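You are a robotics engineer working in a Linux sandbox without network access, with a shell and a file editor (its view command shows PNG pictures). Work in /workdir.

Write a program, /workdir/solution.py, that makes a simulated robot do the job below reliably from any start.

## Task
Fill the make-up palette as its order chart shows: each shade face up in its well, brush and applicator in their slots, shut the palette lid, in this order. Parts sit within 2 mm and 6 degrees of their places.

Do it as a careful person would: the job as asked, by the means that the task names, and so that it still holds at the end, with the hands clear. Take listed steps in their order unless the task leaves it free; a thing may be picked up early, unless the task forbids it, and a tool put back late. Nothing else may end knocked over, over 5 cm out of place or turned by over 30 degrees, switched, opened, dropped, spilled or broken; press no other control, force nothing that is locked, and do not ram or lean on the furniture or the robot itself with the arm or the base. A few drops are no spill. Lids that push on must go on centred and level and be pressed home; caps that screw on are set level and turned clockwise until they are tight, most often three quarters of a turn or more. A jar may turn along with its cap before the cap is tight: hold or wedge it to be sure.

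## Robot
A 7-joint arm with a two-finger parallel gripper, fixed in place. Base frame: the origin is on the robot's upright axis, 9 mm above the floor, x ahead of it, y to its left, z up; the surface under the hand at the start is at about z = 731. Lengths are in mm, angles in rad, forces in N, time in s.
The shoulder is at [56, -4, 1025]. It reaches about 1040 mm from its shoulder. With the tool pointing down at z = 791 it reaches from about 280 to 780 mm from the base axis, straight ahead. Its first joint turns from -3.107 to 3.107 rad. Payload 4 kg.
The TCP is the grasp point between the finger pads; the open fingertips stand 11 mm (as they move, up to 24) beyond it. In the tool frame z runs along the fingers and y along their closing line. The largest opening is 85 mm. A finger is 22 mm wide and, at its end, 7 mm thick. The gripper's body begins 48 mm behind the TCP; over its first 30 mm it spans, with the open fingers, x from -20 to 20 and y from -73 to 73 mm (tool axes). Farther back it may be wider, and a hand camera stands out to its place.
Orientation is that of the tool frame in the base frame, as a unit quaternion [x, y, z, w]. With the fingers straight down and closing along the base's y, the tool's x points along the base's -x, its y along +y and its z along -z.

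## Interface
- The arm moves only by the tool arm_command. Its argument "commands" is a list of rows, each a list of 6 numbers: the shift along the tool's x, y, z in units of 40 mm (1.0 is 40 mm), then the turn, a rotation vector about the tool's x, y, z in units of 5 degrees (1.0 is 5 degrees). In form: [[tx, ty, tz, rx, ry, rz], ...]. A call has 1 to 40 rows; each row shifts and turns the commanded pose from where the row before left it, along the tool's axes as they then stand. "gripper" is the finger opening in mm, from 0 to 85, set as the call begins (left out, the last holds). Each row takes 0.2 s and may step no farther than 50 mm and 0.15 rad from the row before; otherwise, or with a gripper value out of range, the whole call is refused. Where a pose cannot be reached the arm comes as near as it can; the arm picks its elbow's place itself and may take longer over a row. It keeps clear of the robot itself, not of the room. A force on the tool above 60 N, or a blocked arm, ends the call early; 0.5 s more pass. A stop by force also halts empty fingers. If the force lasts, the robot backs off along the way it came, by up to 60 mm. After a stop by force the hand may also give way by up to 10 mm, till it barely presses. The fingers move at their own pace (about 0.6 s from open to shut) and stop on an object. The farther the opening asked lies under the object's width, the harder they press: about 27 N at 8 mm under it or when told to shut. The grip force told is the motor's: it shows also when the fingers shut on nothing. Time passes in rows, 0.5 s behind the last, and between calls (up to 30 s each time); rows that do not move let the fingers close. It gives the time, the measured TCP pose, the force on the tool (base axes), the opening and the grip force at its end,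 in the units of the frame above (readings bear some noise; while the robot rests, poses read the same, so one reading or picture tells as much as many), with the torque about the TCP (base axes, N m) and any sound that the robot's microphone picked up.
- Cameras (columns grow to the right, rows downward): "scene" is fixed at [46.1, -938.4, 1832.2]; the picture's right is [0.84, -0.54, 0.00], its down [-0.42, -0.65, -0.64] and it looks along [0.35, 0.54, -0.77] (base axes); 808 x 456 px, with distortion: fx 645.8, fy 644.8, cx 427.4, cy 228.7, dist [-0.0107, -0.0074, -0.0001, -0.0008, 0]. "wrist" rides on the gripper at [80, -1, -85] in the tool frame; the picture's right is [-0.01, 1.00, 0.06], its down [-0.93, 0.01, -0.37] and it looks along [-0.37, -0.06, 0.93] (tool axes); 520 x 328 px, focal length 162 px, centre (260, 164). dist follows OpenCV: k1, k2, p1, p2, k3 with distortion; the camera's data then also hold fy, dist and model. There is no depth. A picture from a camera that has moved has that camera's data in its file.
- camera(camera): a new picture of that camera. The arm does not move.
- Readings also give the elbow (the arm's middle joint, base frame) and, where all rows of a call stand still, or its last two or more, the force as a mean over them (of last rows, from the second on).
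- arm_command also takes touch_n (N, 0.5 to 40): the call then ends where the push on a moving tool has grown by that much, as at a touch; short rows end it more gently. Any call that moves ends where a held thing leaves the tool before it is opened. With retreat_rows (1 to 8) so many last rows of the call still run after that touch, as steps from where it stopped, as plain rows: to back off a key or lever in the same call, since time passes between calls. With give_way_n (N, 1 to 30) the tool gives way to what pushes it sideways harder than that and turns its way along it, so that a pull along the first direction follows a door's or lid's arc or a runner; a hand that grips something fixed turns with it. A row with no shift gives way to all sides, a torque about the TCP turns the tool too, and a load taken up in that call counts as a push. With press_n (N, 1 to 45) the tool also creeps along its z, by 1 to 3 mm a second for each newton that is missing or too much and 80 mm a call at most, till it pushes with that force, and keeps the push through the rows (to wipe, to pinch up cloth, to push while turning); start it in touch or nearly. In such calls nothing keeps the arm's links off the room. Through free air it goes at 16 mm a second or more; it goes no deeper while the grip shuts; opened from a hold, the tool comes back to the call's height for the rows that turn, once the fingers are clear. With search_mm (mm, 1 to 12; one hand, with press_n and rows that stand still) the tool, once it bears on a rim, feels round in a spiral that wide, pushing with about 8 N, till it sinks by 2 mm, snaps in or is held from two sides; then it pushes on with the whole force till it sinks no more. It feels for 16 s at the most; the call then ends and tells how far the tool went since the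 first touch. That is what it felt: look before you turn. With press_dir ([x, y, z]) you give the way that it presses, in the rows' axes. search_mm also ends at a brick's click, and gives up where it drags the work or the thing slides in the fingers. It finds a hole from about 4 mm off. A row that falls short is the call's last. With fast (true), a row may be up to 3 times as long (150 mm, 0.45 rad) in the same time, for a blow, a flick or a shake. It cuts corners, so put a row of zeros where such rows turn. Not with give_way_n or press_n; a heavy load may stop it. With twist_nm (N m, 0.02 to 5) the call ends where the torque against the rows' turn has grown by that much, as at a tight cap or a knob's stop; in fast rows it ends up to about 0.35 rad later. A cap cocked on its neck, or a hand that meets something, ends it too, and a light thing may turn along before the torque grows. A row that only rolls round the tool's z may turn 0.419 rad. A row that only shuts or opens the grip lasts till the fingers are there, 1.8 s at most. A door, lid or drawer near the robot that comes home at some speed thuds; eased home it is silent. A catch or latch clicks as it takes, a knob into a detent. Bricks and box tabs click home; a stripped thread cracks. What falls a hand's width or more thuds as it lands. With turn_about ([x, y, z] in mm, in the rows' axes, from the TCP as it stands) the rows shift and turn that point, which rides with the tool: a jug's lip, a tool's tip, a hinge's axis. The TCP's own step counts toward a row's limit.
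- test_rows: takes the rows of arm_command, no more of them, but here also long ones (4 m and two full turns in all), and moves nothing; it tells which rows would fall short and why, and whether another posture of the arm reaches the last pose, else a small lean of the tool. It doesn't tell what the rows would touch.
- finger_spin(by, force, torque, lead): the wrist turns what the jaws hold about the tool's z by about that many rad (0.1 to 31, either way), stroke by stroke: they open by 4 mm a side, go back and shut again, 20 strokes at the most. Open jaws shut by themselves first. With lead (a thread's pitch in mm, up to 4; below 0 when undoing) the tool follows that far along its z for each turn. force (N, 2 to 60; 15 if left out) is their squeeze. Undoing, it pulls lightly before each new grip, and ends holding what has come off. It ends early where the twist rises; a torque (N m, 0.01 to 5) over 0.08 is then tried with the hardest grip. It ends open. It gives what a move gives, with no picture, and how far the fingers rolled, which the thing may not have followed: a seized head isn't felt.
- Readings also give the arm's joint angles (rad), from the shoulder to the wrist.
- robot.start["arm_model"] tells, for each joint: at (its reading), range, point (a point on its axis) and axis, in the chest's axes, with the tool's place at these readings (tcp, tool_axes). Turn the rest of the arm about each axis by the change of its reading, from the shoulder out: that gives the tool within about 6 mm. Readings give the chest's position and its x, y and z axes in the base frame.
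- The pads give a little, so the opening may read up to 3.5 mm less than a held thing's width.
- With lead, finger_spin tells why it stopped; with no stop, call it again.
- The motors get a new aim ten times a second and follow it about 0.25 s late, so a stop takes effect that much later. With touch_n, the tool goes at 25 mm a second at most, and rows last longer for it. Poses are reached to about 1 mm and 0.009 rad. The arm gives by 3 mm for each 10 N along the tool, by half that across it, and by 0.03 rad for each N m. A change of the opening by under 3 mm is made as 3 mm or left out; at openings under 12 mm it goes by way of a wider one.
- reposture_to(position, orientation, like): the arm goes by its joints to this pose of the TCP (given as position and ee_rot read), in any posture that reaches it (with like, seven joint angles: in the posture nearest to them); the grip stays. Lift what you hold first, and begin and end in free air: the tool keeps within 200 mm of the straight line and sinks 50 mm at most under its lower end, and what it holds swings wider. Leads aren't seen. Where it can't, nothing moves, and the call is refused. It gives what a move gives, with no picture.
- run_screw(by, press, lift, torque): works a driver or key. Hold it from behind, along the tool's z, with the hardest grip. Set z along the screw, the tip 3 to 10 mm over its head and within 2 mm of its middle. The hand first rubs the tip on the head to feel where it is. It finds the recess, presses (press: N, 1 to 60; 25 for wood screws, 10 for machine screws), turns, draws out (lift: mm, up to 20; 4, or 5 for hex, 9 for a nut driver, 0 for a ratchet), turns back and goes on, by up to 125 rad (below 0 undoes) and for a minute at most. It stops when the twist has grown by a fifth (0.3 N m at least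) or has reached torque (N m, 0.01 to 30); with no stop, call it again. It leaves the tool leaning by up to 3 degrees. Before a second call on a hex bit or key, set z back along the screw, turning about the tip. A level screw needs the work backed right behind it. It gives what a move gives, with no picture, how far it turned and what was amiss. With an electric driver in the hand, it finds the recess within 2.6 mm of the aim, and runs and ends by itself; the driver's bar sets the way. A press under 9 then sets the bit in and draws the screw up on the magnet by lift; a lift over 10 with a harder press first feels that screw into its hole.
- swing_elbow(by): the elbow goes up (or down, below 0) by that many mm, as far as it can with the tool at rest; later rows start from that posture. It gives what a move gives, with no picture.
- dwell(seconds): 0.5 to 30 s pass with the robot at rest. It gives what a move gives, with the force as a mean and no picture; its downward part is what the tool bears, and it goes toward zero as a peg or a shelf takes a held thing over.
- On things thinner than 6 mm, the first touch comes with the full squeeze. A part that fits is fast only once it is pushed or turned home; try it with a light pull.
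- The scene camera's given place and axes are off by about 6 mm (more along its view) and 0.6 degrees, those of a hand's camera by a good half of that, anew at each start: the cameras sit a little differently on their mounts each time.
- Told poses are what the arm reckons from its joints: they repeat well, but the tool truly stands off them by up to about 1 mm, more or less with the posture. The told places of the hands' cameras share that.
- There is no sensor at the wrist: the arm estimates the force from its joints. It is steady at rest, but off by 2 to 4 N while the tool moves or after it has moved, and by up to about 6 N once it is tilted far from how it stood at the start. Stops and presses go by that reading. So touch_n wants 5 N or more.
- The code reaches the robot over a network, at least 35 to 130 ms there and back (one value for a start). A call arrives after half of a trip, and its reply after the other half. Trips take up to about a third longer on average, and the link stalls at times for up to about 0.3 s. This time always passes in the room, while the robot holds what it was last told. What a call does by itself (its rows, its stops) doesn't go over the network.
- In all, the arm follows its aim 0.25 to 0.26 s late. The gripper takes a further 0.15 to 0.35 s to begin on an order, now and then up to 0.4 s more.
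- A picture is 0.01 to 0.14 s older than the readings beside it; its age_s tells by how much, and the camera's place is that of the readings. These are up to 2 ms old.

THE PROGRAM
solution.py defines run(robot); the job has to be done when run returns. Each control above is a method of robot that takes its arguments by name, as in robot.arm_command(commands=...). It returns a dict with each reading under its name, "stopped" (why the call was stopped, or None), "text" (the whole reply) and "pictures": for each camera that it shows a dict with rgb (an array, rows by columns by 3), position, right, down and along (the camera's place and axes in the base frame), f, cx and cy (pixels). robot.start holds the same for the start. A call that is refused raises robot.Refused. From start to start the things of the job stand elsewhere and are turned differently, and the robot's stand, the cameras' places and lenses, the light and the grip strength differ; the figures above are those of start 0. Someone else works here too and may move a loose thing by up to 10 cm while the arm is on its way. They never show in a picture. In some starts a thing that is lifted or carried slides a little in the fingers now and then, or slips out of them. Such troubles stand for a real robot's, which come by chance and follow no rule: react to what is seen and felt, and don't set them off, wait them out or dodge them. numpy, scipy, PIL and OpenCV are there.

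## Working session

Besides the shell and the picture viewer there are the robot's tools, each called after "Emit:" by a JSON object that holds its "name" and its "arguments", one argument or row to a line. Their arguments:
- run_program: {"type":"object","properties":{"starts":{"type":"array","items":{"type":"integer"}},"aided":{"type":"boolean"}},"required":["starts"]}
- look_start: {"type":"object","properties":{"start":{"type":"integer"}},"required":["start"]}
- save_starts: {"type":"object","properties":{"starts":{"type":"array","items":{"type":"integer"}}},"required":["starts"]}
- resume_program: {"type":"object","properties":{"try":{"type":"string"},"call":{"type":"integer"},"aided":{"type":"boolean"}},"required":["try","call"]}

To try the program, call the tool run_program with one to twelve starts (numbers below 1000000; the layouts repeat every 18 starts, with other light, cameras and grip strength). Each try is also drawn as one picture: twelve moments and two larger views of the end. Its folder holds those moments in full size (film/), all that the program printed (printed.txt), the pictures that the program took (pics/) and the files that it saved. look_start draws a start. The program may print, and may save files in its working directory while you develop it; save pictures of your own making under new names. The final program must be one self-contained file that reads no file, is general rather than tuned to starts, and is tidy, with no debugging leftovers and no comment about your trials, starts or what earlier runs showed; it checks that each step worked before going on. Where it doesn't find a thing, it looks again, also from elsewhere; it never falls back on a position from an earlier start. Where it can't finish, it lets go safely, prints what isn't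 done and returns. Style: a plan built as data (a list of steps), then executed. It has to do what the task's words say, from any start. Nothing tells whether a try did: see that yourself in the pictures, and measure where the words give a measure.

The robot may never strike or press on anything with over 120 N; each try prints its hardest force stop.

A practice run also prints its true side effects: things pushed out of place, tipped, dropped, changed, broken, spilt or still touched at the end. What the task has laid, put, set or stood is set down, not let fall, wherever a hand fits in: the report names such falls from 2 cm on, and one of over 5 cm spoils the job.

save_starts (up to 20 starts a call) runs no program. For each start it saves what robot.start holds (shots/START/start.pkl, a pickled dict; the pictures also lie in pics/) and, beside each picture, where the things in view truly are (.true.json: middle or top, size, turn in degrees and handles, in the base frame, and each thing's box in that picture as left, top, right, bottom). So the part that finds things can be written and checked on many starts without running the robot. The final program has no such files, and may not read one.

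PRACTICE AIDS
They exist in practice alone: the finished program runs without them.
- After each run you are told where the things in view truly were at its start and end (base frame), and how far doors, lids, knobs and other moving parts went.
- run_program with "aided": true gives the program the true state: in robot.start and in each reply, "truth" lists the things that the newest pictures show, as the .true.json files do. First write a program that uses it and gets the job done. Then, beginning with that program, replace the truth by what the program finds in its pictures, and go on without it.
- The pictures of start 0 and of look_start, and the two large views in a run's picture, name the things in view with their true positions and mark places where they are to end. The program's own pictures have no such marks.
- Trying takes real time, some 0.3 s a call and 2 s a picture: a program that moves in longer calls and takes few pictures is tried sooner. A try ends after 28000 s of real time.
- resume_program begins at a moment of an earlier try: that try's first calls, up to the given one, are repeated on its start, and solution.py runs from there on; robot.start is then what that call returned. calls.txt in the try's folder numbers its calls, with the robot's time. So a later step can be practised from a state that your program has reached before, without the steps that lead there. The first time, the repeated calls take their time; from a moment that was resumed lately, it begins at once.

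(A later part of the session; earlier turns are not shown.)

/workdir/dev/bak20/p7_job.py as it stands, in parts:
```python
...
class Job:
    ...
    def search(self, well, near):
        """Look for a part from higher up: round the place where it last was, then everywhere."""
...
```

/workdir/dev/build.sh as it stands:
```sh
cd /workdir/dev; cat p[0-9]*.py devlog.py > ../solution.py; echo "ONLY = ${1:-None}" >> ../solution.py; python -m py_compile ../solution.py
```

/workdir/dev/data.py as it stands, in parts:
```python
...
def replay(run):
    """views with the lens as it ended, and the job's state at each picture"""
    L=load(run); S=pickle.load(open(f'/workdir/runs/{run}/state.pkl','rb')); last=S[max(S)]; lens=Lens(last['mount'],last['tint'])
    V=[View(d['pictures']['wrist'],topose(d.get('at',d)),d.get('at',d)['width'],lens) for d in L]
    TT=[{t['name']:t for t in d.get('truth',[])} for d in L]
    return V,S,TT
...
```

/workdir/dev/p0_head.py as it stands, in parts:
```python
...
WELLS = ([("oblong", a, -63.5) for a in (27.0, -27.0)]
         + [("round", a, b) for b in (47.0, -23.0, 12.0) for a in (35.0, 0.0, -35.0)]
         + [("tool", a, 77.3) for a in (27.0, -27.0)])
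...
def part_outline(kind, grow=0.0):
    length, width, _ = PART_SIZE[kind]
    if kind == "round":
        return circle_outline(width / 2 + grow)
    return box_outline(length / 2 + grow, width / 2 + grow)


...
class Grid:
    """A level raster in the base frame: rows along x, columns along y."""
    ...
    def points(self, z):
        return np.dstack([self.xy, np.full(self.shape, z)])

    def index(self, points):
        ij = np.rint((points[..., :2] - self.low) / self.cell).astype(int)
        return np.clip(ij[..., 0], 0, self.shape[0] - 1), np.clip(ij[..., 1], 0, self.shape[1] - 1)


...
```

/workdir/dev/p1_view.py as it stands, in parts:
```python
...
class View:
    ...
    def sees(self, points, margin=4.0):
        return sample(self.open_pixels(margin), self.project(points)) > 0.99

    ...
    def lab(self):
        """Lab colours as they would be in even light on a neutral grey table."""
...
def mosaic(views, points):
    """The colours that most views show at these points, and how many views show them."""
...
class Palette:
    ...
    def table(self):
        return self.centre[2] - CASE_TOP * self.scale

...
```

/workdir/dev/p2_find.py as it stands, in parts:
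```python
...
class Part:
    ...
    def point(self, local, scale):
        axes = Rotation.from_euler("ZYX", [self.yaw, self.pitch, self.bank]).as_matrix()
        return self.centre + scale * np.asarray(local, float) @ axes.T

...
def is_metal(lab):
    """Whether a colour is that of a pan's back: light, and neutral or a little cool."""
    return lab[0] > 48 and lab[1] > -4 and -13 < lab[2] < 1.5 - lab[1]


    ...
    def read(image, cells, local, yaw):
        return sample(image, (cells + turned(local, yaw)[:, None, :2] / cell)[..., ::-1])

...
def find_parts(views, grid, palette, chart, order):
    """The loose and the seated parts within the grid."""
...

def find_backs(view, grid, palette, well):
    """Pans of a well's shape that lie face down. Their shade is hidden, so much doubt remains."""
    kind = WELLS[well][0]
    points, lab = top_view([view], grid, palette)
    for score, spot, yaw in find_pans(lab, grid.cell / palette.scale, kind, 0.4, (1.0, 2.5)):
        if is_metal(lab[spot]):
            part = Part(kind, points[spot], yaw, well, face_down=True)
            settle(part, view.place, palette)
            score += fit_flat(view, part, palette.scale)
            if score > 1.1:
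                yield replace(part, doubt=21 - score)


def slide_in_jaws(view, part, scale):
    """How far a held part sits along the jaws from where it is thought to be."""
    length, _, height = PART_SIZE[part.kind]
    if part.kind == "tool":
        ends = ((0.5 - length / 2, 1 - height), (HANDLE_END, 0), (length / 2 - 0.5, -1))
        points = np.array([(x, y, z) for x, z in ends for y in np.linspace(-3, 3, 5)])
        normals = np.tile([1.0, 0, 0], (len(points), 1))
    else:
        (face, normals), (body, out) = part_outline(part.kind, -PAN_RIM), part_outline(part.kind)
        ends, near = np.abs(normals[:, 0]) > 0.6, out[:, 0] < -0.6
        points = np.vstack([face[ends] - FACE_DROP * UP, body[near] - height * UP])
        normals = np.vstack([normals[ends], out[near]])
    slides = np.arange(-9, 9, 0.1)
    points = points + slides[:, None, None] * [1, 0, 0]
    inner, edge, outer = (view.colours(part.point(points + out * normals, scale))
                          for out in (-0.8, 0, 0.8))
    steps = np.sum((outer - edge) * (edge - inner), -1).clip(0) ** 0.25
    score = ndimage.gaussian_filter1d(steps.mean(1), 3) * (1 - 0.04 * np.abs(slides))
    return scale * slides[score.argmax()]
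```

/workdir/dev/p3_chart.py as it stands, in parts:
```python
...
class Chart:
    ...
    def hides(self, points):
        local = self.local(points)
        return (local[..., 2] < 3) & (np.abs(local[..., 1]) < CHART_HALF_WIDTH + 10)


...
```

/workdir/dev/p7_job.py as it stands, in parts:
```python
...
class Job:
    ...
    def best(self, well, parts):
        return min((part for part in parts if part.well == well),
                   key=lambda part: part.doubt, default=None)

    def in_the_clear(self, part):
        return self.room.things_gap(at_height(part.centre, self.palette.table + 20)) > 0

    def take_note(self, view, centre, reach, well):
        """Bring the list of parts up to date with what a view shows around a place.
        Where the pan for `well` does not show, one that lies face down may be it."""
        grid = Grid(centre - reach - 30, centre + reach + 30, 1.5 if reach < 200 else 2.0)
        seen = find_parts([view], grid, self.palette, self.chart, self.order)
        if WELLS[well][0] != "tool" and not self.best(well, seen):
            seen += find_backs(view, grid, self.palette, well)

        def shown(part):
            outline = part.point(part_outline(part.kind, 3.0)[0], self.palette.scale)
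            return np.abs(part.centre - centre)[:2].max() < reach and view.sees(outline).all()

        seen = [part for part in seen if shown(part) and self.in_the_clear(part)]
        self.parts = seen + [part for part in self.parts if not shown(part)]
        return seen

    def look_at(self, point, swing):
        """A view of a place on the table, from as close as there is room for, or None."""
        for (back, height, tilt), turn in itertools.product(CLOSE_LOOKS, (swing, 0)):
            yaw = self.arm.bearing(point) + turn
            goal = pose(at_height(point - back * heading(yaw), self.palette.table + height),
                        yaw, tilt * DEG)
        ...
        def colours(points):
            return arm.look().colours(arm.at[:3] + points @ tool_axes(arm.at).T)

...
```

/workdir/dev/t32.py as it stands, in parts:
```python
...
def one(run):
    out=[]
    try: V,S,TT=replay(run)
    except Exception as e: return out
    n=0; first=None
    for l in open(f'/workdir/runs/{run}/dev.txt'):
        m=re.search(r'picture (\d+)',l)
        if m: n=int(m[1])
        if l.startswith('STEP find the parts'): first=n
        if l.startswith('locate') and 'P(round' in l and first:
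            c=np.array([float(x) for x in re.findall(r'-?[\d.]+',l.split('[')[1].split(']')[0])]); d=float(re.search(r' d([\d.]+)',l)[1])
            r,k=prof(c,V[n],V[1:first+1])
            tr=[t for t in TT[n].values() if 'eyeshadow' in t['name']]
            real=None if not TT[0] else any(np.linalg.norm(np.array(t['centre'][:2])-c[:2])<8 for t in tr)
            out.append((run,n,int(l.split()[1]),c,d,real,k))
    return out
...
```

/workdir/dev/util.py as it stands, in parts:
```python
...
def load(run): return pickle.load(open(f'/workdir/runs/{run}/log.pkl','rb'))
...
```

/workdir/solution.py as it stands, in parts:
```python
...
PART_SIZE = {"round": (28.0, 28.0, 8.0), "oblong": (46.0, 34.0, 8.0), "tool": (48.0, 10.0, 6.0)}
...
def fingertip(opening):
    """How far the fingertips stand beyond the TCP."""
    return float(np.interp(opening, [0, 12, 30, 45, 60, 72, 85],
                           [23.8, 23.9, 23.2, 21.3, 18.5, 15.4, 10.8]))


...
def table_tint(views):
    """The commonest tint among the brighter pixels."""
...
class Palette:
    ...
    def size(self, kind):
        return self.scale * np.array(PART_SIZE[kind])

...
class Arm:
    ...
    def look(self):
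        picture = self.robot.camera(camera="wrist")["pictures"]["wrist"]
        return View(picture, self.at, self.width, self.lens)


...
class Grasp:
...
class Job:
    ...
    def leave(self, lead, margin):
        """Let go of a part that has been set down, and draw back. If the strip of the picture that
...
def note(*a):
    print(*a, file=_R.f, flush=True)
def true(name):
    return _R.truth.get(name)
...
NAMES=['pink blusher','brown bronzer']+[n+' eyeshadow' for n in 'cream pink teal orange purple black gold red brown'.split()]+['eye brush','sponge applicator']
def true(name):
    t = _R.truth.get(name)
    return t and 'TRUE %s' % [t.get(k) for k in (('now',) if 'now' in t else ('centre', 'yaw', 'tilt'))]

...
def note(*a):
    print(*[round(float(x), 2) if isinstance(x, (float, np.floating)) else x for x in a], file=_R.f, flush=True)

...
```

View /workdir/v/a.png

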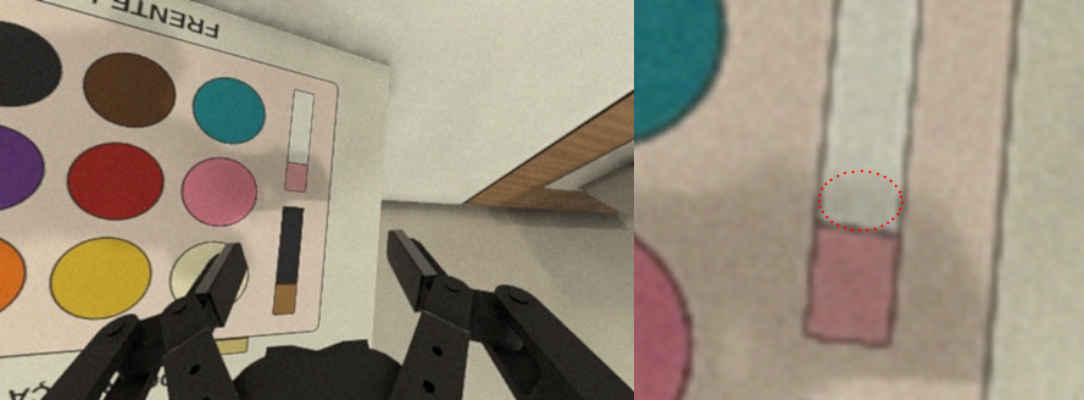

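```bash
cd /workdir/dev && python - <<'E'
s=open('p2_find.py').read()
s=s.replace('''def find_backs(view, grid, palette, well):''','''def find_backs(view, grid, palette, chart, well):''')
s=s.replace('''        if is_metal(lab[spot]):
''','''        if is_metal(lab[spot]) and not chart.hides(points[spot]):
''')
s=s.replace('''def slide_in_jaws(''','''def stands_high(part, view, earlier):
    """Whether earlier views show a doubtful pan's pattern too, but well above the table.
    The dark mouth of a cup can pass for a pan."""
    if part.kind == "tool" or part.doubt < 5:
        return False
    patch = Grid(part.centre - 20, part.centre + 20, 2.0).points(part.centre[2]).reshape(-1, 3)
    rays, rises = patch - view.place, np.arange(0, 60, 3.0)
    layers = mosaic(earlier, patch + rises[:, None, None] * rays / rays[:, 2:])[0]
    likeness = cv2.matchTemplate(layers[..., 0], view.colours(patch)[None, :, 0],
                                 cv2.TM_CCOEFF_NORMED)
    return likeness.max() > 0.6 and rises[likeness.argmax()] > 15


def slide_in_jaws(''')
open('p2_find.py','w').write(s)
s=open('p7_job.py').read()
a=s.index("        seen = find_parts([view], grid"); b=s.index("        self.parts = seen + [part")
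s=s[:a]+'''
        def shown(part):
            outline = part.point(part_outline(part.kind, 3.0)[0], self.palette.scale)
            return np.abs(part.centre - centre)[:2].max() < reach and view.sees(outline).all()

        def credible(parts):
            return [part for part in parts if shown(part) and self.in_the_clear(part)
                    and not stands_high(part, view, self.views)]

        seen = credible(find_parts([view], grid, self.palette, self.chart, self.order))
        if WELLS[well][0] != "tool" and not self.best(well, seen):
            seen += credible(find_backs(view, grid, self.palette, self.chart, well))
'''+s[b:]
open('p7_job.py','w').write(s)
E
cat > t34.py <<'E'
from data import *
R=pickle.load(open('t32.pkl','rb')); r=np.arange(0,60,3.0)
import re, itertools
bad=0; n=0
for run,X in itertools.groupby(R,key=lambda x:x[0]):
    V,S,TT=replay(run); k=0
    for l in open(f'/workdir/runs/{run}/dev.txt'):
        m=re.search(r'picture (\d+)',l)
        if m: k=int(m[1])
        if l.startswith('STEP find the parts'): break
    for x in X:
        got=stands_high(Part('round',x[3],0,x[2],x[4]),V[x[1]],V[1:k+1]); want=x[4]>=5 and x[6].max()>0.6 and r[x[6].argmax()]>15
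        n+=got
        if got!=want or (got and x[5]): print(x[:6],got,want)
print(n)
print(cv2.matchTemplate(np.full((3,400),63,np.float32),np.random.rand(1,400).astype(np.float32),cv2.TM_CCOEFF_NORMED).ravel())
E
python t34.py; cd ..; bash dev/build.sh "[7,'flip']"
```

```text
68
[0. 0. 0.]
```

Emit:
{"name": "run_program", "arguments": {
  "starts": [5426,5427,5428,5429,5430,5431,5432,5433,5434,5435],
  "aided": true
}}

```text
start 5426: the program ran to its end; ended at 377 s after 253 calls; force stops 0; side effects: none; picture: runs/043_start5426/film.png
truly, at the start (base frame, mm): cream eyeshadow middle [719.0, 215.0, 744.0], turned 119.0 degrees; gold eyeshadow middle [518.0, 206.0, 744.0], turned -116.0 degrees; orange eyeshadow middle [456.0, -196.0, 744.0], turned 60.0 degrees; pink eyeshadow middle [393.0, -293.0, 744.0], turned 99.0 degrees; red eyeshadow middle [604.0, -185.0, 744.0], turned -169.0 degrees; purple eyeshadow middle [473.0, -280.0, 744.0], turned 53.0 degrees; teal eyeshadow middle [647.0, 283.0, 744.0], turned 102.0 degrees; brown eyeshadow middle [444.0, 102.0, 744.0], turned 61.0 degrees; black eyeshadow middle [405.0, 288.0, 744.0], turned -87.0 degrees; pink blusher middle [622.0, 157.0, 744.0], turned 106.0 degrees; brown bronzer middle [573.0, 228.0, 744.0], turned -149.0 degrees; eye brush middle [548.0, -248.0, 745.0], turned -92.0 degrees; sponge applicator middle [588.0, -364.0, 743.0], turned -76.0 degrees; palette lid middle [690.0, -1.0, 807.0], turned to 125.0 degrees (shut 0.0, open 125.0); palette case middle [579.0, 7.0, 750.0], turned -94.0 degrees; green eyeshadow middle [660.0, 222.0, 744.0], turned -94.0 degrees
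truly, at the end (base frame, mm): cream eyeshadow middle [719.0, 215.0, 744.0], turned 119.0 degrees; gold eyeshadow middle [518.0, 206.0, 744.0], turned -116.0 degrees; orange eyeshadow middle [456.0, -196.0, 744.0], turned 60.0 degrees; pink eyeshadow middle [393.0, -293.0, 744.0], turned 99.0 degrees; red eyeshadow middle [604.0, -185.0, 744.0], turned -169.0 degrees; purple eyeshadow middle [473.0, -280.0, 744.0], turned 53.0 degrees; teal eyeshadow middle [647.0, 283.0, 744.0], turned 102.0 degrees; brown eyeshadow middle [444.0, 102.0, 744.0], turned 61.0 degrees; black eyeshadow middle [540.0, -15.0, 755.0], turned -129.0 degrees; pink blusher middle [622.0, 157.0, 744.0], turned 106.0 degrees; brown bronzer middle [573.0, 228.0, 744.0], turned -149.0 degrees; eye brush middle [548.0, -248.0, 745.0], turned -92.0 degrees; palette lid middle [690.0, -1.0, 807.0], turned to 125.0 degrees (shut 0.0, open 125.0); palette case middle [579.0, 7.0, 750.0], turned -94.0 degrees; green eyeshadow middle [660.0, 222.0, 744.0], turned -94.0 degrees; blue eyeshadow middle [477.0, -137.0, 744.0], turned -68.0 degrees
truly, parts that move: palette lid turns from 0 (shut) to 125 (open) degrees: 125 at the start, 125 to 125 on the way, 125 at the end
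Setback in step 'fill the front right round well': the fingers did not close on the part
The palette is filled and shut.

start 5427: the program ran to its end; ended at 505 s after 327 calls; force stops 0; side effects: none; picture: runs/043_start5427/film.png
truly, at the start (base frame, mm): cream eyeshadow middle [444.0, 313.0, 738.0], turned -168.0 degrees; gold eyeshadow middle [479.0, 389.0, 738.0], turned -93.0 degrees; orange eyeshadow middle [837.0, 288.0, 738.0], turned 5.0 degrees; pink eyeshadow middle [757.0, -34.0, 738.0], turned 110.0 degrees; red eyeshadow middle [409.0, -68.0, 738.0], turned -150.0 degrees; purple eyeshadow middle [466.0, 208.0, 738.0], turned -2.0 degrees; teal eyeshadow middle [452.0, 121.0, 738.0], turned 144.0 degrees; brown eyeshadow middle [727.0, -333.0, 738.0], turned -155.0 degrees; black eyeshadow middle [594.0, -146.0, 738.0], turned 74.0 degrees; pink blusher middle [460.0, -9.0, 738.0], turned 27.0 degrees; brown bronzer middle [575.0, 297.0, 738.0], turned -29.0 degrees; eye brush middle [691.0, -154.0, 736.0], turned -53.0 degrees; sponge applicator middle [540.0, -169.0, 736.0], turned -89.0 degrees; palette lid middle [706.0, 44.0, 803.0], turned to 121.1 degrees (shut 0.0, open 125.0); green eyeshadow middle [624.0, 249.0, 738.0], turned -119.0 degrees
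truly, at the end (base frame, mm): cream eyeshadow middle [444.0, 313.0, 738.0], turned -168.0 degrees; gold eyeshadow middle [479.0, 389.0, 738.0], turned -93.0 degrees; orange eyeshadow middle [837.0, 288.0, 738.0], turned 5.0 degrees; pink eyeshadow middle [757.0, -34.0, 738.0], turned 110.0 degrees; red eyeshadow middle [409.0, -68.0, 738.0], turned -150.0 degrees; purple eyeshadow middle [466.0, 208.0, 738.0], turned -2.0 degrees; teal eyeshadow middle [452.0, 121.0, 738.0], turned 144.0 degrees; brown eyeshadow middle [727.0, -333.0, 738.0], turned -155.0 degrees; black eyeshadow middle [324.0, -185.0, 748.0], turned -113.0 degrees; pink blusher middle [477.0, -59.0, 738.0], turned 27.0 degrees; brown bronzer middle [575.0, 297.0, 738.0], turned -29.0 degrees; eye brush middle [691.0, -154.0, 736.0], turned -53.0 degrees; sponge applicator middle [540.0, -169.0, 736.0], turned -89.0 degrees; palette lid middle [710.0, 43.0, 800.0], turned to 125.0 degrees (shut 0.0, open 125.0)
truly, parts that move: palette lid turns from 0 (shut) to 125 (open) degrees: 121.1 at the start, 121.1 to 125 on the way, 125 at the end
Setback in step 'fill the front right round well': stopped in row 15: the held thing left the tool; the commanded pose is now the measured one
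Setback in step 'fill the front right round well': the part is not to be seen
Setback in step 'fill the front right round well': the part is not to be seen
Setback in step 'fill the front right round well': the part is not to be seen
Setback in step 'fill the front right round well': the part is not to be seen
Setback in step 'fill the front right round well': the part is not to be seen
Setback in step 'fill the front right round well': the part is not to be seen
Setback in step 'fill the front right round well': the part is not to be seen
The palette is filled and shut.

start 5428: the program ran to its end; ended at 451 s after 284 calls; force stops 0; side effects: none; picture: runs/043_start5428/film.png
truly, at the start (base frame, mm): cream eyeshadow middle [617.0, -345.0, 748.0], turned -109.0 degrees; gold eyeshadow middle [700.0, 155.0, 748.0], turned -12.0 degrees; orange eyeshadow middle [627.0, -223.0, 748.0], turned 82.0 degrees; pink eyeshadow middle [594.0, -406.0, 748.0], turned -140.0 degrees; red eyeshadow middle [713.0, 357.0, 748.0], turned 50.0 degrees; purple eyeshadow middle [405.0, 76.0, 748.0], turned -107.0 degrees; teal eyeshadow middle [787.0, 118.0, 748.0], turned 71.0 degrees; brown eyeshadow middle [429.0, -117.0, 748.0], turned -123.0 degrees; black eyeshadow middle [689.0, 238.0, 748.0], turned -79.0 degrees; pink blusher middle [532.0, -279.0, 748.0], turned -114.0 degrees; brown bronzer middle [443.0, 168.0, 748.0], turned -109.0 degrees; eye brush middle [448.0, -201.0, 747.0], turned -88.0 degrees; sponge applicator middle [684.0, -262.0, 747.0], turned -88.0 degrees; palette lid middle [675.0, -43.0, 811.0], turned to 125.0 degrees (shut 0.0, open 125.0); grey swab cup middle [479.0, -565.0, 765.0], turned -106.0 degrees; blue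 eyeshadow middle [551.0, -192.0, 748.0], turned -89.0 degrees
truly, at the end (base frame, mm): cream eyeshadow middle [617.0, -345.0, 748.0], turned -109.0 degrees; gold eyeshadow middle [700.0, 155.0, 748.0], turned -12.0 degrees; orange eyeshadow middle [627.0, -223.0, 748.0], turned 82.0 degrees; pink eyeshadow middle [594.0, -406.0, 748.0], turned -140.0 degrees; red eyeshadow middle [713.0, 357.0, 748.0], turned 50.0 degrees; purple eyeshadow middle [405.0, 76.0, 748.0], turned -107.0 degrees; teal eyeshadow middle [787.0, 118.0, 748.0], turned 71.0 degrees; brown eyeshadow middle [429.0, -117.0, 748.0], turned -123.0 degrees; black eyeshadow middle [527.0, -68.0, 759.0], turned -108.0 degrees; pink blusher middle [532.0, -279.0, 748.0], turned -114.0 degrees; brown bronzer middle [443.0, 168.0, 748.0], turned -109.0 degrees; eye brush middle [448.0, -201.0, 747.0], turned -88.0 degrees; sponge applicator middle [684.0, -262.0, 747.0], turned -88.0 degrees; palette lid middle [675.0, -43.0, 811.0], turned to 125.0 degrees (shut 0.0, open 125.0); palette case middle [564.0, -44.0, 754.0], turned -90.0 degrees; green eyeshadow middle [632.0, 152.0, 748.0], turned -76.0 degrees
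truly, parts that move: palette lid turns from 0 (shut) to 125 (open) degrees: 125 at the start, 125 to 125 on the way, 125 at the end
Setback in step 'fill the front right round well': the fingers did not close on the part
The palette is filled and shut.

start 5429: the program ran to its end; ended at 313 s after 197 calls; force stops 0; side effects: none; picture: runs/043_start5429/film.png
truly, at the start (base frame, mm): cream eyeshadow middle [345.0, -89.0, 746.0], turned -35.0 degrees; gold eyeshadow middle [433.0, -172.0, 746.0], turned 38.0 degrees; orange eyeshadow middle [423.0, -102.0, 746.0], turned -139.0 degrees; pink eyeshadow middle [445.0, 178.0, 746.0], turned -44.0 degrees; red eyeshadow middle [372.0, 277.0, 746.0], turned 22.0 degrees; purple eyeshadow middle [777.0, -197.0, 746.0], turned 33.0 degrees; teal eyeshadow middle [466.0, 110.0, 746.0], turned -2.0 degrees; brown eyeshadow middle [598.0, 388.0, 746.0], turned 143.0 degrees; black eyeshadow middle [591.0, 290.0, 746.0], turned 67.0 degrees; pink blusher middle [748.0, 175.0, 746.0], turned -65.0 degrees; brown bronzer middle [434.0, -40.0, 746.0], turned 37.0 degrees; eye brush middle [547.0, -216.0, 745.0], turned -70.0 degrees; sponge applicator middle [524.0, -164.0, 745.0], turned -63.0 degrees; palette lid middle [678.0, 45.0, 808.0], turned to 118.4 degrees (shut 0.0, open 125.0); blue eyeshadow middle [501.0, -103.0, 746.0], turned -83.0 degrees; palette case middle [582.0, 47.0, 751.0], turned -92.0 degrees
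truly, at the end (base frame, mm): gold eyeshadow middle [433.0, -172.0, 746.0], turned 38.0 degrees; pink eyeshadow middle [445.0, 178.0, 746.0], turned -44.0 degrees; red eyeshadow middle [372.0, 277.0, 746.0], turned 22.0 degrees; purple eyeshadow middle [777.0, -197.0, 746.0], turned 33.0 degrees; teal eyeshadow middle [466.0, 110.0, 746.0], turned -2.0 degrees; brown eyeshadow middle [598.0, 388.0, 746.0], turned 143.0 degrees; black eyeshadow middle [548.0, 26.0, 756.0], turned 63.0 degrees; pink blusher middle [748.0, 175.0, 746.0], turned -65.0 degrees; brown bronzer middle [434.0, -40.0, 746.0], turned 37.0 degrees; eye brush middle [547.0, -216.0, 745.0], turned -70.0 degrees; sponge applicator middle [524.0, -164.0, 745.0], turned -63.0 degrees; palette lid middle [679.0, 44.0, 806.0], turned to 120.6 degrees (shut 0.0, open 125.0); palette case middle [582.0, 47.0, 751.0], turned -92.0 degrees; green eyeshadow middle [701.0, 237.0, 746.0], turned -131.0 degrees; blue eyeshadow middle [501.0, -103.0, 746.0], turned -83.0 degrees; palette order chart middle [889.0, 103.0, 879.0], turned -92.0 degrees
truly, parts that move: palette lid turns from 0 (shut) to 125 (open) degrees: 118.4 at the start, 118.4 to 120.6 on the way, 120.6 at the end
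Setback in step 'fill the front right round well': stopped in row 19: the held thing left the tool; the commanded pose is now the measured one
The palette is filled and shut.

start 5430: the program ran to its end; ended at 303 s after 190 calls; force stops 0; side effects: none; picture: runs/043_start5430/film.png
truly, at the start (base frame, mm): cream eyeshadow middle [484.0, -52.0, 739.0], turned -40.0 degrees; gold eyeshadow middle [460.0, 381.0, 739.0], turned -96.0 degrees; orange eyeshadow middle [660.0, 394.0, 739.0], turned 79.0 degrees; pink eyeshadow middle [440.0, 318.0, 739.0], turned -121.0 degrees; red eyeshadow middle [405.0, 476.0, 739.0], turned -8.0 degrees; purple eyeshadow middle [386.0, -41.0, 739.0], turned -51.0 degrees; teal eyeshadow middle [549.0, 568.0, 739.0], turned -128.0 degrees; brown eyeshadow middle [335.0, -110.0, 739.0], turned 26.0 degrees; black eyeshadow middle [642.0, 331.0, 739.0], turned -94.0 degrees; pink blusher middle [775.0, 45.0, 739.0], turned -40.0 degrees; brown bronzer middle [695.0, 469.0, 739.0], turned -118.0 degrees; eye brush middle [606.0, 1.0, 738.0], turned -98.0 degrees; sponge applicator middle [574.0, -133.0, 747.0], turned -92.0 degrees; palette lid middle [651.0, 201.0, 800.0], turned to 125.0 degrees (shut 0.0, open 125.0); blue eyeshadow middle [512.0, 11.0, 739.0], turned -80.0 degrees; palette case middle [543.0, 199.0, 744.0], turned -89.0 degrees
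truly, at the end (base frame, mm): cream eyeshadow middle [484.0, -52.0, 739.0], turned -40.0 degrees; gold eyeshadow middle [460.0, 381.0, 739.0], turned -96.0 degrees; orange eyeshadow middle [660.0, 394.0, 739.0], turned 79.0 degrees; pink eyeshadow middle [440.0, 318.0, 739.0], turned -121.0 degrees; red eyeshadow middle [405.0, 476.0, 739.0], turned -8.0 degrees; purple eyeshadow middle [386.0, -41.0, 739.0], turned -51.0 degrees; teal eyeshadow middle [549.0, 568.0, 739.0], turned -128.0 degrees; brown eyeshadow middle [335.0, -110.0, 739.0], turned 26.0 degrees; black eyeshadow middle [507.0, 174.0, 750.0], turned -7.0 degrees; pink blusher middle [775.0, 45.0, 739.0], turned -40.0 degrees; brown bronzer middle [695.0, 469.0, 739.0], turned -118.0 degrees; eye brush middle [606.0, 1.0, 738.0], turned -98.0 degrees; palette lid middle [651.0, 201.0, 800.0], turned to 125.0 degrees (shut 0.0, open 125.0); palette case middle [543.0, 199.0, 744.0], turned -89.0 degrees; blue eyeshadow middle [512.0, 11.0, 739.0], turned -80.0 degrees; green eyeshadow middle [601.0, 395.0, 739.0], turned -47.0 degrees
truly, parts that move: palette lid turns from 0 (shut) to 125 (open) degrees: 125 at the start, 125 to 125 on the way, 125 at the end
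The palette is filled and shut.

start 5431: the program ran to its end; ended at 320 s after 209 calls; force stops 0; side effects: none; picture: runs/043_start5431/film.png
truly, at the start (base frame, mm): cream eyeshadow middle [496.0, 149.0, 737.0], turned 148.0 degrees; gold eyeshadow middle [588.0, 480.0, 737.0], turned 22.0 degrees; orange eyeshadow middle [801.0, -33.0, 737.0], turned 20.0 degrees; pink eyeshadow middle [729.0, -43.0, 737.0], turned -13.0 degrees; red eyeshadow middle [419.0, 250.0, 737.0], turned -38.0 degrees; purple eyeshadow middle [621.0, -29.0, 737.0], turned -59.0 degrees; teal eyeshadow middle [728.0, 429.0, 737.0], turned 125.0 degrees; brown eyeshadow middle [502.0, 225.0, 737.0], turned 72.0 degrees; black eyeshadow middle [599.0, 368.0, 737.0], turned 171.0 degrees; pink blusher middle [405.0, 81.0, 737.0], turned 66.0 degrees; brown bronzer middle [608.0, 534.0, 737.0], turned -111.0 degrees; eye brush middle [656.0, -107.0, 743.0], turned -49.0 degrees; sponge applicator middle [636.0, -196.0, 736.0], turned -81.0 degrees; palette lid middle [697.0, 173.0, 803.0], turned to 112.2 degrees (shut 0.0, open 125.0); blue eyeshadow middle [530.0, 10.0, 737.0], turned -139.0 degrees; palette case middle [607.0, 167.0, 742.0], turned -86.0 degrees
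truly, at the end (base frame, mm): cream eyeshadow middle [496.0, 149.0, 737.0], turned 148.0 degrees; gold eyeshadow middle [588.0, 480.0, 737.0], turned 22.0 degrees; orange eyeshadow middle [801.0, -33.0, 737.0], turned 20.0 degrees; pink eyeshadow middle [729.0, -43.0, 737.0], turned -13.0 degrees; red eyeshadow middle [419.0, 250.0, 737.0], turned -38.0 degrees; purple eyeshadow middle [621.0, -29.0, 737.0], turned -59.0 degrees; teal eyeshadow middle [728.0, 429.0, 737.0], turned 125.0 degrees; brown eyeshadow middle [502.0, 225.0, 737.0], turned 72.0 degrees; black eyeshadow middle [574.0, 142.0, 747.0], turned -22.0 degrees; pink blusher middle [405.0, 81.0, 737.0], turned 66.0 degrees; brown bronzer middle [608.0, 534.0, 737.0], turned -111.0 degrees; eye brush middle [656.0, -107.0, 743.0], turned -49.0 degrees; sponge applicator middle [636.0, -196.0, 736.0], turned -81.0 degrees; palette lid middle [698.0, 173.0, 803.0], turned to 112.8 degrees (shut 0.0, open 125.0); palette case middle [607.0, 167.0, 742.0], turned -86.0 degrees; green eyeshadow middle [702.0, 362.0, 737.0], turned -57.0 degrees
truly, parts that move: palette lid turns from 0 (shut) to 125 (open) degrees: 112.2 at the start, 112.2 to 112.8 on the way, 112.8 at the end
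The palette is filled and shut.

start 5432: the program ran to its end; ended at 303 s after 184 calls; force stops 0; side effects: none; picture: runs/043_start5432/film.png
truly, at the start (base frame, mm): cream eyeshadow middle [838.0, -215.0, 749.0], turned -26.0 degrees; gold eyeshadow middle [722.0, -110.0, 749.0], turned -167.0 degrees; orange eyeshadow middle [721.0, 121.0, 749.0], turned -115.0 degrees; pink eyeshadow middle [686.0, 292.0, 749.0], turned 35.0 degrees; red eyeshadow middle [506.0, 240.0, 749.0], turned 67.0 degrees; purple eyeshadow middle [562.0, -166.0, 749.0], turned 113.0 degrees; teal eyeshadow middle [456.0, -60.0, 749.0], turned 3.0 degrees; brown eyeshadow middle [489.0, 319.0, 749.0], turned -111.0 degrees; black eyeshadow middle [655.0, -141.0, 749.0], turned -53.0 degrees; pink blusher middle [684.0, 395.0, 749.0], turned -173.0 degrees; brown bronzer middle [578.0, 378.0, 749.0], turned 117.0 degrees; eye brush middle [647.0, -182.0, 748.0], turned -87.0 degrees; sponge applicator middle [735.0, -214.0, 748.0], turned -101.0 degrees; palette lid middle [685.0, 57.0, 813.0], turned to 119.6 degrees (shut 0.0, open 125.0); palette case middle [585.0, 48.0, 755.0], turned -85.0 degrees; blue eyeshadow middle [510.0, -90.0, 749.0], turned -69.0 degrees
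truly, at the end (base frame, mm): cream eyeshadow middle [838.0, -215.0, 749.0], turned -26.0 degrees; gold eyeshadow middle [722.0, -110.0, 749.0], turned -167.0 degrees; orange eyeshadow middle [721.0, 121.0, 749.0], turned -115.0 degrees; pink eyeshadow middle [686.0, 292.0, 749.0], turned 35.0 degrees; red eyeshadow middle [506.0, 240.0, 749.0], turned 67.0 degrees; purple eyeshadow middle [562.0, -166.0, 749.0], turned 113.0 degrees; teal eyeshadow middle [456.0, -60.0, 749.0], turned 3.0 degrees; brown eyeshadow middle [489.0, 319.0, 749.0], turned -111.0 degrees; black eyeshadow middle [551.0, 22.0, 760.0], turned -46.0 degrees; pink blusher middle [684.0, 395.0, 749.0], turned -173.0 degrees; brown bronzer middle [578.0, 378.0, 749.0], turned 117.0 degrees; eye brush middle [647.0, -182.0, 748.0], turned -87.0 degrees; sponge applicator middle [735.0, -214.0, 748.0], turned -101.0 degrees; palette lid middle [689.0, 58.0, 809.0], turned to 124.9 degrees (shut 0.0, open 125.0); palette case middle [585.0, 49.0, 755.0], turned -85.0 degrees; green eyeshadow middle [634.0, 252.0, 749.0], turned -118.0 degrees
truly, parts that move: palette lid turns from 0 (shut) to 125 (open) degrees: 119.6 at the start, 119.6 to 124.9 on the way, 124.9 at the end
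The palette is filled and shut.

start 5433: the program ran to its end; ended at 378 s after 244 calls; force stops 0; side effects: none; picture: runs/043_start5433/film.png
truly, at the start (base frame, mm): cream eyeshadow middle [601.0, 479.0, 737.0], turned -9.0 degrees; gold eyeshadow middle [635.0, 4.0, 737.0], turned 142.0 degrees; orange eyeshadow middle [615.0, 360.0, 737.0], turned 25.0 degrees; pink eyeshadow middle [553.0, -116.0, 737.0], turned -160.0 degrees; red eyeshadow middle [456.0, 183.0, 737.0], turned -15.0 degrees; purple eyeshadow middle [469.0, 332.0, 737.0], turned -65.0 degrees; teal eyeshadow middle [491.0, 485.0, 737.0], turned -134.0 degrees; brown eyeshadow middle [480.0, 94.0, 737.0], turned 86.0 degrees; black eyeshadow middle [563.0, 401.0, 737.0], turned 106.0 degrees; pink blusher middle [516.0, 587.0, 737.0], turned -23.0 degrees; brown bronzer middle [736.0, -91.0, 737.0], turned -101.0 degrees; eye brush middle [605.0, -91.0, 736.0], turned -87.0 degrees; sponge applicator middle [747.0, -208.0, 736.0], turned -86.0 degrees; palette lid middle [711.0, 164.0, 801.0], turned to 118.4 degrees (shut 0.0, open 125.0); blue eyeshadow middle [517.0, 11.0, 737.0], turned -71.0 degrees; palette case middle [613.0, 161.0, 743.0], turned -88.0 degrees
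truly, at the end (base frame, mm): cream eyeshadow middle [601.0, 479.0, 737.0], turned -9.0 degrees; gold eyeshadow middle [635.0, 4.0, 737.0], turned 142.0 degrees; orange eyeshadow middle [615.0, 360.0, 737.0], turned 25.0 degrees; pink eyeshadow middle [553.0, -116.0, 737.0], turned -160.0 degrees; red eyeshadow middle [456.0, 183.0, 737.0], turned -15.0 degrees; purple eyeshadow middle [469.0, 332.0, 737.0], turned -65.0 degrees; teal eyeshadow middle [491.0, 485.0, 737.0], turned -134.0 degrees; brown eyeshadow middle [480.0, 94.0, 737.0], turned 86.0 degrees; black eyeshadow middle [578.0, 137.0, 748.0], turned 98.0 degrees; pink blusher middle [516.0, 587.0, 737.0], turned -23.0 degrees; brown bronzer middle [736.0, -91.0, 737.0], turned -101.0 degrees; eye brush middle [605.0, -91.0, 736.0], turned -87.0 degrees; sponge applicator middle [747.0, -208.0, 736.0], turned -86.0 degrees; palette lid middle [713.0, 164.0, 800.0], turned to 120.7 degrees (shut 0.0, open 125.0); palette case middle [612.0, 161.0, 743.0], turned -88.0 degrees; blue eyeshadow middle [517.0, 11.0, 737.0], turned -71.0 degrees
truly, parts that move: palette lid turns from 0 (shut) to 125 (open) degrees: 118.4 at the start, 118.4 to 120.7 on the way, 120.7 at the end
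Setback in step 'fill the front right round well': the fingers did not close on the part
The palette is filled and shut.

start 5434: the program ran to its end; ended at 306 s after 188 calls; force stops 0; side effects: none; picture: runs/043_start5434/film.png
truly, at the start (base frame, mm): cream eyeshadow middle [532.0, -228.0, 751.0], turned 127.0 degrees; gold eyeshadow middle [524.0, 364.0, 751.0], turned -122.0 degrees; orange eyeshadow middle [420.0, 207.0, 751.0], turned 36.0 degrees; pink eyeshadow middle [717.0, 9.0, 751.0], turned -70.0 degrees; red eyeshadow middle [394.0, -262.0, 751.0], turned -149.0 degrees; purple eyeshadow middle [346.0, 213.0, 751.0], turned -24.0 degrees; teal eyeshadow middle [406.0, 119.0, 751.0], turned 5.0 degrees; brown eyeshadow middle [659.0, 288.0, 751.0], turned -42.0 degrees; black eyeshadow middle [453.0, -87.0, 751.0], turned -157.0 degrees; pink blusher middle [423.0, 7.0, 751.0], turned -156.0 degrees; brown bronzer middle [672.0, -135.0, 751.0], turned 26.0 degrees; eye brush middle [697.0, -216.0, 750.0], turned -125.0 degrees; sponge applicator middle [650.0, -266.0, 750.0], turned -74.0 degrees; palette lid middle [676.0, 99.0, 816.0], turned to 120.2 degrees (shut 0.0, open 125.0); palette case middle [573.0, 91.0, 757.0], turned -86.0 degrees; blue eyeshadow middle [589.0, -75.0, 751.0], turned -30.0 degrees
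truly, at the end (base frame, mm): cream eyeshadow middle [532.0, -228.0, 751.0], turned 127.0 degrees; gold eyeshadow middle [524.0, 364.0, 751.0], turned -122.0 degrees; orange eyeshadow middle [420.0, 207.0, 751.0], turned 36.0 degrees; pink eyeshadow middle [717.0, 9.0, 751.0], turned -70.0 degrees; red eyeshadow middle [394.0, -262.0, 751.0], turned -149.0 degrees; purple eyeshadow middle [346.0, 213.0, 751.0], turned -24.0 degrees; teal eyeshadow middle [406.0, 119.0, 751.0], turned 5.0 degrees; brown eyeshadow middle [659.0, 288.0, 751.0], turned -42.0 degrees; black eyeshadow middle [538.0, 64.0, 762.0], turned -153.0 degrees; pink blusher middle [423.0, 7.0, 751.0], turned -156.0 degrees; brown bronzer middle [672.0, -135.0, 751.0], turned 26.0 degrees; eye brush middle [697.0, -216.0, 750.0], turned -125.0 degrees; sponge applicator middle [650.0, -266.0, 750.0], turned -74.0 degrees; palette lid middle [677.0, 99.0, 815.0], turned to 121.4 degrees (shut 0.0, open 125.0); palette case middle [573.0, 91.0, 757.0], turned -86.0 degrees; blue eyeshadow middle [589.0, -75.0, 751.0], turned -30.0 degrees
truly, parts that move: palette lid turns from 0 (shut) to 125 (open) degrees: 120.2 at the start, 120.2 to 121.4 on the way, 121.4 at the end
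The palette is filled and shut.

start 5435: the program ran to its end; ended at 291 s after 188 calls; force stops 0; side effects: none; picture: runs/043_start5435/film.png
truly, at the start (base frame, mm): cream eyeshadow middle [719.0, 169.0, 746.0], turned 172.0 degrees; gold eyeshadow middle [679.0, -490.0, 746.0], turned -36.0 degrees; orange eyeshadow middle [672.0, 244.0, 746.0], turned 81.0 degrees; pink eyeshadow middle [472.0, -61.0, 746.0], turned 70.0 degrees; red eyeshadow middle [751.0, -190.0, 746.0], turned -175.0 degrees; purple eyeshadow middle [641.0, 37.0, 746.0], turned -7.0 degrees; teal eyeshadow middle [526.0, 41.0, 746.0], turned -160.0 degrees; brown eyeshadow middle [485.0, -153.0, 746.0], turned -122.0 degrees; black eyeshadow middle [664.0, -362.0, 746.0], turned 75.0 degrees; pink blusher middle [828.0, 53.0, 746.0], turned 13.0 degrees; brown bronzer middle [438.0, 121.0, 746.0], turned -118.0 degrees; eye brush middle [712.0, -418.0, 745.0], turned -69.0 degrees; sponge applicator middle [606.0, -353.0, 745.0], turned -68.0 degrees; palette lid middle [698.0, -139.0, 808.0], turned to 113.3 degrees (shut 0.0, open 125.0); palette case middle [612.0, -131.0, 751.0], turned -95.0 degrees; green eyeshadow middle [732.0, 28.0, 746.0], turned -105.0 degrees
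truly, at the end (base frame, mm): cream eyeshadow middle [719.0, 169.0, 746.0], turned 172.0 degrees; gold eyeshadow middle [679.0, -490.0, 746.0], turned -36.0 degrees; orange eyeshadow middle [672.0, 244.0, 746.0], turned 81.0 degrees; pink eyeshadow middle [472.0, -61.0, 746.0], turned 70.0 degrees; red eyeshadow middle [751.0, -190.0, 746.0], turned -175.0 degrees; purple eyeshadow middle [641.0, 37.0, 746.0], turned -7.0 degrees; teal eyeshadow middle [526.0, 41.0, 746.0], turned -160.0 degrees; brown eyeshadow middle [485.0, -153.0, 746.0], turned -122.0 degrees; black eyeshadow middle [578.0, -150.0, 755.0], turned 93.0 degrees; pink blusher middle [828.0, 53.0, 746.0], turned 13.0 degrees; brown bronzer middle [438.0, 121.0, 746.0], turned -118.0 degrees; eye brush middle [712.0, -418.0, 745.0], turned -69.0 degrees; sponge applicator middle [606.0, -353.0, 745.0], turned -68.0 degrees; palette lid middle [698.0, -139.0, 808.0], turned to 113.4 degrees (shut 0.0, open 125.0); palette case middle [612.0, -131.0, 751.0], turned -95.0 degrees; green eyeshadow middle [732.0, 28.0, 746.0], turned -105.0 degrees
truly, parts that move: palette lid turns from 0 (shut) to 125 (open) degrees: 113.3 at the start, 113.3 to 113.4 on the way, 113.4 at the end
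The palette is filled and shut.
```

```bash
cd /workdir; for r in 5426 5428 5433; do echo == $r; grep -E "^(fitted|pick|TROUBLE)" runs/043_start$r/dev.txt | grep -B2 TROUBLE | cut -c1-150; done; for r in 5427 5429; do echo == $r; grep -B14 -m1 TROUBLE runs/043_start$r/dev.txt | cut -c1-170; done
```

```text
== 5426
fitted P(round [439.8 239.8 747.9] y0.1 w7 d19.2 p0.0 b0.0) True TRUE [[440.0, 240.0, 744.0], 21.0, 180]
pick 25.2 29.92 0.52 TRUE [[420.0, 303.0, 744.0], 21.0, 180]
TROUBLE the fingers did not close on the part
== 5428
fitted P(round [639.6 241.5 751.9] y0.1 w7 d19.4 p0.0 b0.0) True TRUE [[640.0, 241.0, 748.0], 50.0, 180]
pick 24.8 30.09 0.53 TRUE [[665.0, 289.0, 748.0], 47.0, 180]
TROUBLE the fingers did not close on the part
== 5433
fitted P(round [517.9 401.4 741. ] y-0.1 w7 d19.3 p0.0 b0.0) True TRUE [[518.0, 401.0, 737.0], -113.0, 180]
pick 23.5 28.32 0.56 TRUE [[427.0, 420.0, 737.0], -115.0, 180]
TROUBLE the fingers did not close on the part
== 5427
route [[420.0, 0.0, 787.0]]
   #131 arm_ 17 {} t 211.5 [419.9, 0.4, 785.6] w 29.2 F [1.2, -0.9, 0.1] q7 0.5   
   #132 arm_ 17 {'touch_n': 6} t 214.9 [419.9, -0.2, 757.0] w 29.2 F [0.3, -0.1, 0.7] q7 0.4 in row 14: the force on the tool changed b  
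flip [420.     0.   731.39] 90 733.06 G([439.5  61.9 754.4] [-0.  0.  0.] w29.8 o45 tw0 False) -0.41
   #133 arm_ 1 {'gripper': 36.8} t 216.1 [420.6, 0.7, 757.0] w 37.2 F [0.3, -0.2, 0.3] q7 0.4   
   #134 picture 44
open TRUE [[421.0, 1.0, 738.0], -82.0, 180]
   #135 arm_ 10 {} t 218.8 [420.1, -5.2, 763.2] w 37.2 F [1.9, -1.5, 0.6] q7 1.1   
   #136 arm_ 4 {'touch_n': 6} t 220.2 [420.4, -5.7, 758.3] w 37.2 F [1.7, -1.2, 0.9] q7 1.1   
   #137 arm_ 1 {'gripper': 24.8} t 221.5 [420.4, -6.0, 759.2] w 29.2 F [0.5, -1.5, 2.9] q7 1.1   
   #138 arm_ 1 {'gripper': 24.8} t 222.3 [420.4, -6.0, 759.2] w 29.2 F [0.3, -1.7, 3.3] q7 1.1   
   #139 picture 45
shut TRUE [[420.0, 0.0, 738.0], -82.0, 180]
   #140 arm_ 21 {} t 225.9 [419.8, 16.2, 770.6] w 24.4 F [-0.2, -1.6, -0.7] q7 0.1 in row 15: the held thing left the tool; t  
TROUBLE stopped in row 15: the held thing left the tool; the commanded pose is now the measured one
== 5429
   #158 arm_ 20 {} t 261.6 [507.4, 318.1, 767.8] w 27.3 F [2.9, -1.7, 0.1] q7 1.6   
   #159 arm_ 17 {'touch_n': 6} t 263.3 [508.0, 318.5, 764.7] w 27.3 F [2.4, -2.5, 1.2] q7 1.6 in row 6: the force on the tool changed by  
   #160 picture 50
down TRUE [[519.0, 301.0, 756.0], 31.0, 92]
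   #161 arm_ 1 {'gripper': 34.3} t 264.6 [507.9, 318.5, 764.7] w 34.1 F [2.3, -2.3, 0.7] q7 1.6   
   #162 picture 51
open TRUE [[519.0, 301.0, 755.0], 33.0, 90]
   #163 arm_ 15 {} t 268.2 [529.6, 285.0, 773.6] w 34.1 F [0.5, -1.8, 1.6] q7 2.6   
   #164 arm_ 4 {'touch_n': 6} t 269.6 [529.6, 285.4, 768.2] w 34.1 F [0.6, -2.0, 1.9] q7 2.6   
   #165 arm_ 1 {'gripper': 22.3} t 270.8 [529.7, 285.4, 768.3] w 26.8 F [0.6, -2.0, 1.9] q7 2.6   
   #166 arm_ 1 {'gripper': 22.3} t 271.6 [529.7, 285.4, 768.3] w 26.8 F [0.6, -2.0, 2.0] q7 2.6   
   #167 picture 52
shut TRUE [[519.0, 301.0, 755.0], 33.0, 90]
   #168 arm_ 19 {} t 276.1 [511.8, 311.7, 780.1] w 22.4 F [3.4, -2.0, -0.9] q7 1.7 in row 19: the held thing left the tool; t  
TROUBLE stopped in row 19: the held thing left the tool; the commanded pose is now the measured one
```

```bash
cd /workdir; sed -n 275,296p runs/035_start720025/calls.txt | cut -c1-200; cat runs/036_start720025/dev.txt | cut -c1-200 | head -30; cat runs/039_start720025/dev.txt | cut -c1-200 | head -30; cat dev/p5_arm.py
```

```text
275 394.8 s camera
276 395.7 s reposture_to
277 397.1 s arm_command
278 397.9 s arm_command
279 399.3 s arm_command
280 402.8 s arm_command
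281 403.7 s arm_command
282 404.9 s arm_command
283 405.7 s arm_command
284 407.0 s arm_command
285 410.1 s arm_command
286 410.1 s camera
287 411.3 s arm_command
288 413.5 s arm_command
289 414.7 s arm_command
290 415.7 s arm_command
291 416.8 s arm_command
292 418.2 s arm_command
293 419.6 s arm_command
294 420.5 s arm_command
295 420.6 s camera
296 421.9 s arm_command


# ----------------------------------------------------------------------------------------- arm

class Arm:
    """Moves the tool between poses. `aim` is the commanded pose, `at` the measured one."""

    def __init__(self, robot):
        self.robot, self.lens = robot, Lens()
        self.aim = np.zeros(6)
        self.read(robot.start)
        self.aim = self.at.copy()
        model = robot.start["arm_model"]
        joints = np.array(model["point"], float)
        self.shoulder = robot.start["chest position"] + at_height(joints[0], joints[1, 2])
        self.span = np.linalg.norm(joints[[3, 5]] - joints[[1, 3]], axis=1).sum()
        self.wrist = np.linalg.norm(model["tcp"] - joints[5])

    def read(self, reply):
        axes = Rotation.from_quat(reply["ee_rot"]).as_matrix() @ FINGERS_DOWN
        yaw, tilt, roll = Rotation.from_matrix(axes).as_euler("ZYX")
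        self.at = pose(reply["position"], self.aim[3] + wrap(yaw - self.aim[3]), -tilt, roll)
        self.width, self.joints = reply["width"], np.array(reply["joint angles"], float)
        self.reply = reply

    def bearing(self, point):
        return np.arctan2(point[..., 1] - self.shoulder[1], point[..., 0] - self.shoulder[0])

    @property
    def easy_way(self):
        """The sense of yaw in which the last joint has the most room."""
        return -np.sign(self.joints[2])

    def reaches(self, poses):
        offset = poses[..., :3] - self.wrist * tool_axes(poses)[..., 2] - self.shoulder
        stretch = np.linalg.norm(offset, axis=-1) / self.span
        yaw = self.easy_way * (poses[..., 3] - np.arctan2(offset[..., 1], offset[..., 0]))
        elbow = 2 * np.arccos(stretch.clip(max=1))
        return (stretch > 0.34) & (stretch < 0.985) & (np.abs(yaw - 0.6 * elbow) < 2.75)

    def move(self, *targets, step=45.0, turn=0.14, **options):
        """Go through the poses in straight lines. False if something ended the move early."""
        path = line_through([self.aim, *targets], step, turn)
        path = np.vstack([path, path[-1:]])
        axes = tool_axes(path)
        shifts = np.einsum("nji,nj->ni", axes[:-1], np.diff(path[:, :3], axis=0))
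        turns = Rotation.from_matrix(axes[:-1].transpose(0, 2, 1) @ axes[1:]).as_rotvec()
        rows = np.hstack([shifts / 40, turns / (5 * DEG)]).tolist()
        for first in range(0, len(rows), 40):
            stretch = path[first:first + 41]
            reply = self.robot.arm_command(commands=rows[first:first + 40], **options)
            self.aim = stretch[len(stretch) // 2]
            self.read(reply)
            self.aim = stretch[-1]
            if reply["stopped"] or "out of reach" in reply["text"]:
                line = line_through(stretch, 0.1, 0.002)
                gaps = np.linalg.norm((line - self.at) * [1, 1, 1, 50, 50, 50], axis=1)
                self.aim = line[gaps.argmin()] if gaps.min() < 3 else self.at.copy()
                return False
        return True

    def go(self, *targets, **options):
        if not self.move(*targets, **options):
            raise Trouble(self.reply["stopped"] or "a pose is out of reach")

    def feel_down(self, depth, step=2.0):
        """Sink by up to `depth`. True if the tool touched something."""
        arrived = self.move(shifted(self.aim, -depth * UP), step=step, touch_n=6)
        if not arrived and not self.reply["stopped"]:
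            raise Trouble("a pose is out of reach")
        return not arrived

    def press(self, force):
        """Push along the tool with this force, from a touch, and then ease off."""
        self.read(self.robot.arm_command(commands=[[0.0] * 6] * 10, press_n=force))
        self.aim = shifted(self.aim, (self.at[2] - self.aim[2] - ARM_GIVE * force) * UP)
        self.go(shifted(self.aim, (ARM_GIVE * force + 16) * UP), step=8.0)
        self.renew_aim()

    def grip(self, opening):
        """Set the opening and wait until the fingers are there or held up."""
        for _ in range(4):
            before = self.width
            self.read(self.robot.arm_command(commands=[[0.0] * 6], gripper=float(opening)))
            if min(abs(self.width - opening), abs(self.width - before)) < 0.5:
                break

    def reposture(self, target, like):
        try:
            reply = self.robot.reposture_to(
                position=target[:3].tolist(), like=[float(angle) for angle in like],
                orientation=Rotation.from_matrix(tool_axes(target)).as_quat().tolist())
        except self.robot.Refused:
            return False
        self.aim = target
        self.read(reply)
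        if reply["stopped"]:
            self.aim = self.at.copy()
        return not reply["stopped"]

    def renew_aim(self):
        """Rows are relative, so stops blur the commanded pose; this sets it exactly again."""
        self.reposture(self.aim, self.joints)

    def free_wrist(self):
        """Take a posture in which the last joint can turn far both ways."""
        side = np.sign(self.joints[6])
        for place in ([450, 0, 1050], [520, 0, 1080], [430, 130, 1050], [430, -130, 1050]):
            for k in (side, -side):
                like = [-0.8 * k, 0.7, -1.6 * k, 1.55, -2.45 * k, -1.6, -0.8 * k]
                if self.reposture(pose(place), like) and abs(self.joints[6]) < 1.4:
                    return
            self.move(pose(place))
        raise Trouble("the arm finds no posture that frees its wrist")

    def look(self):
        picture = self.robot.camera(camera="wrist")["pictures"]["wrist"]
        return View(picture, self.at, self.width, self.lens)cat: runs/036_start720025/dev.txt: No such file or directory
cat: runs/039_start720025/dev.txt: No such file or directory
```

```bash
cd /workdir; bash dev/build.sh; cat >> solution.py <<'E'

def _run(robot):
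    job = Job(robot); arm = job.arm
    note(arm.at, arm.width)
    scale = (arm.width + 0.6) / PART_SIZE['round'][0]
    job.palette = Palette(np.array([600., 0, arm.at[2] - fingertip(arm.width) - 3]), 0.0, scale)
    height = job.palette.size('round')[2]
    arm.lens.tint = table_tint([arm.look()])
    job.held = Part('round', arm.at[:3].copy(), 0.0, 6)
    job.grasp = Grasp(arm.at.copy(), arm.width + 0.6, arm.width + 15, 0, True)
    job.hang = fingertip(arm.width) + height - 3.0
    job.leave(0.0, 3.3)
    arm.look(); note(true(NAMES[6]))
E
```

```text
(no output)
```

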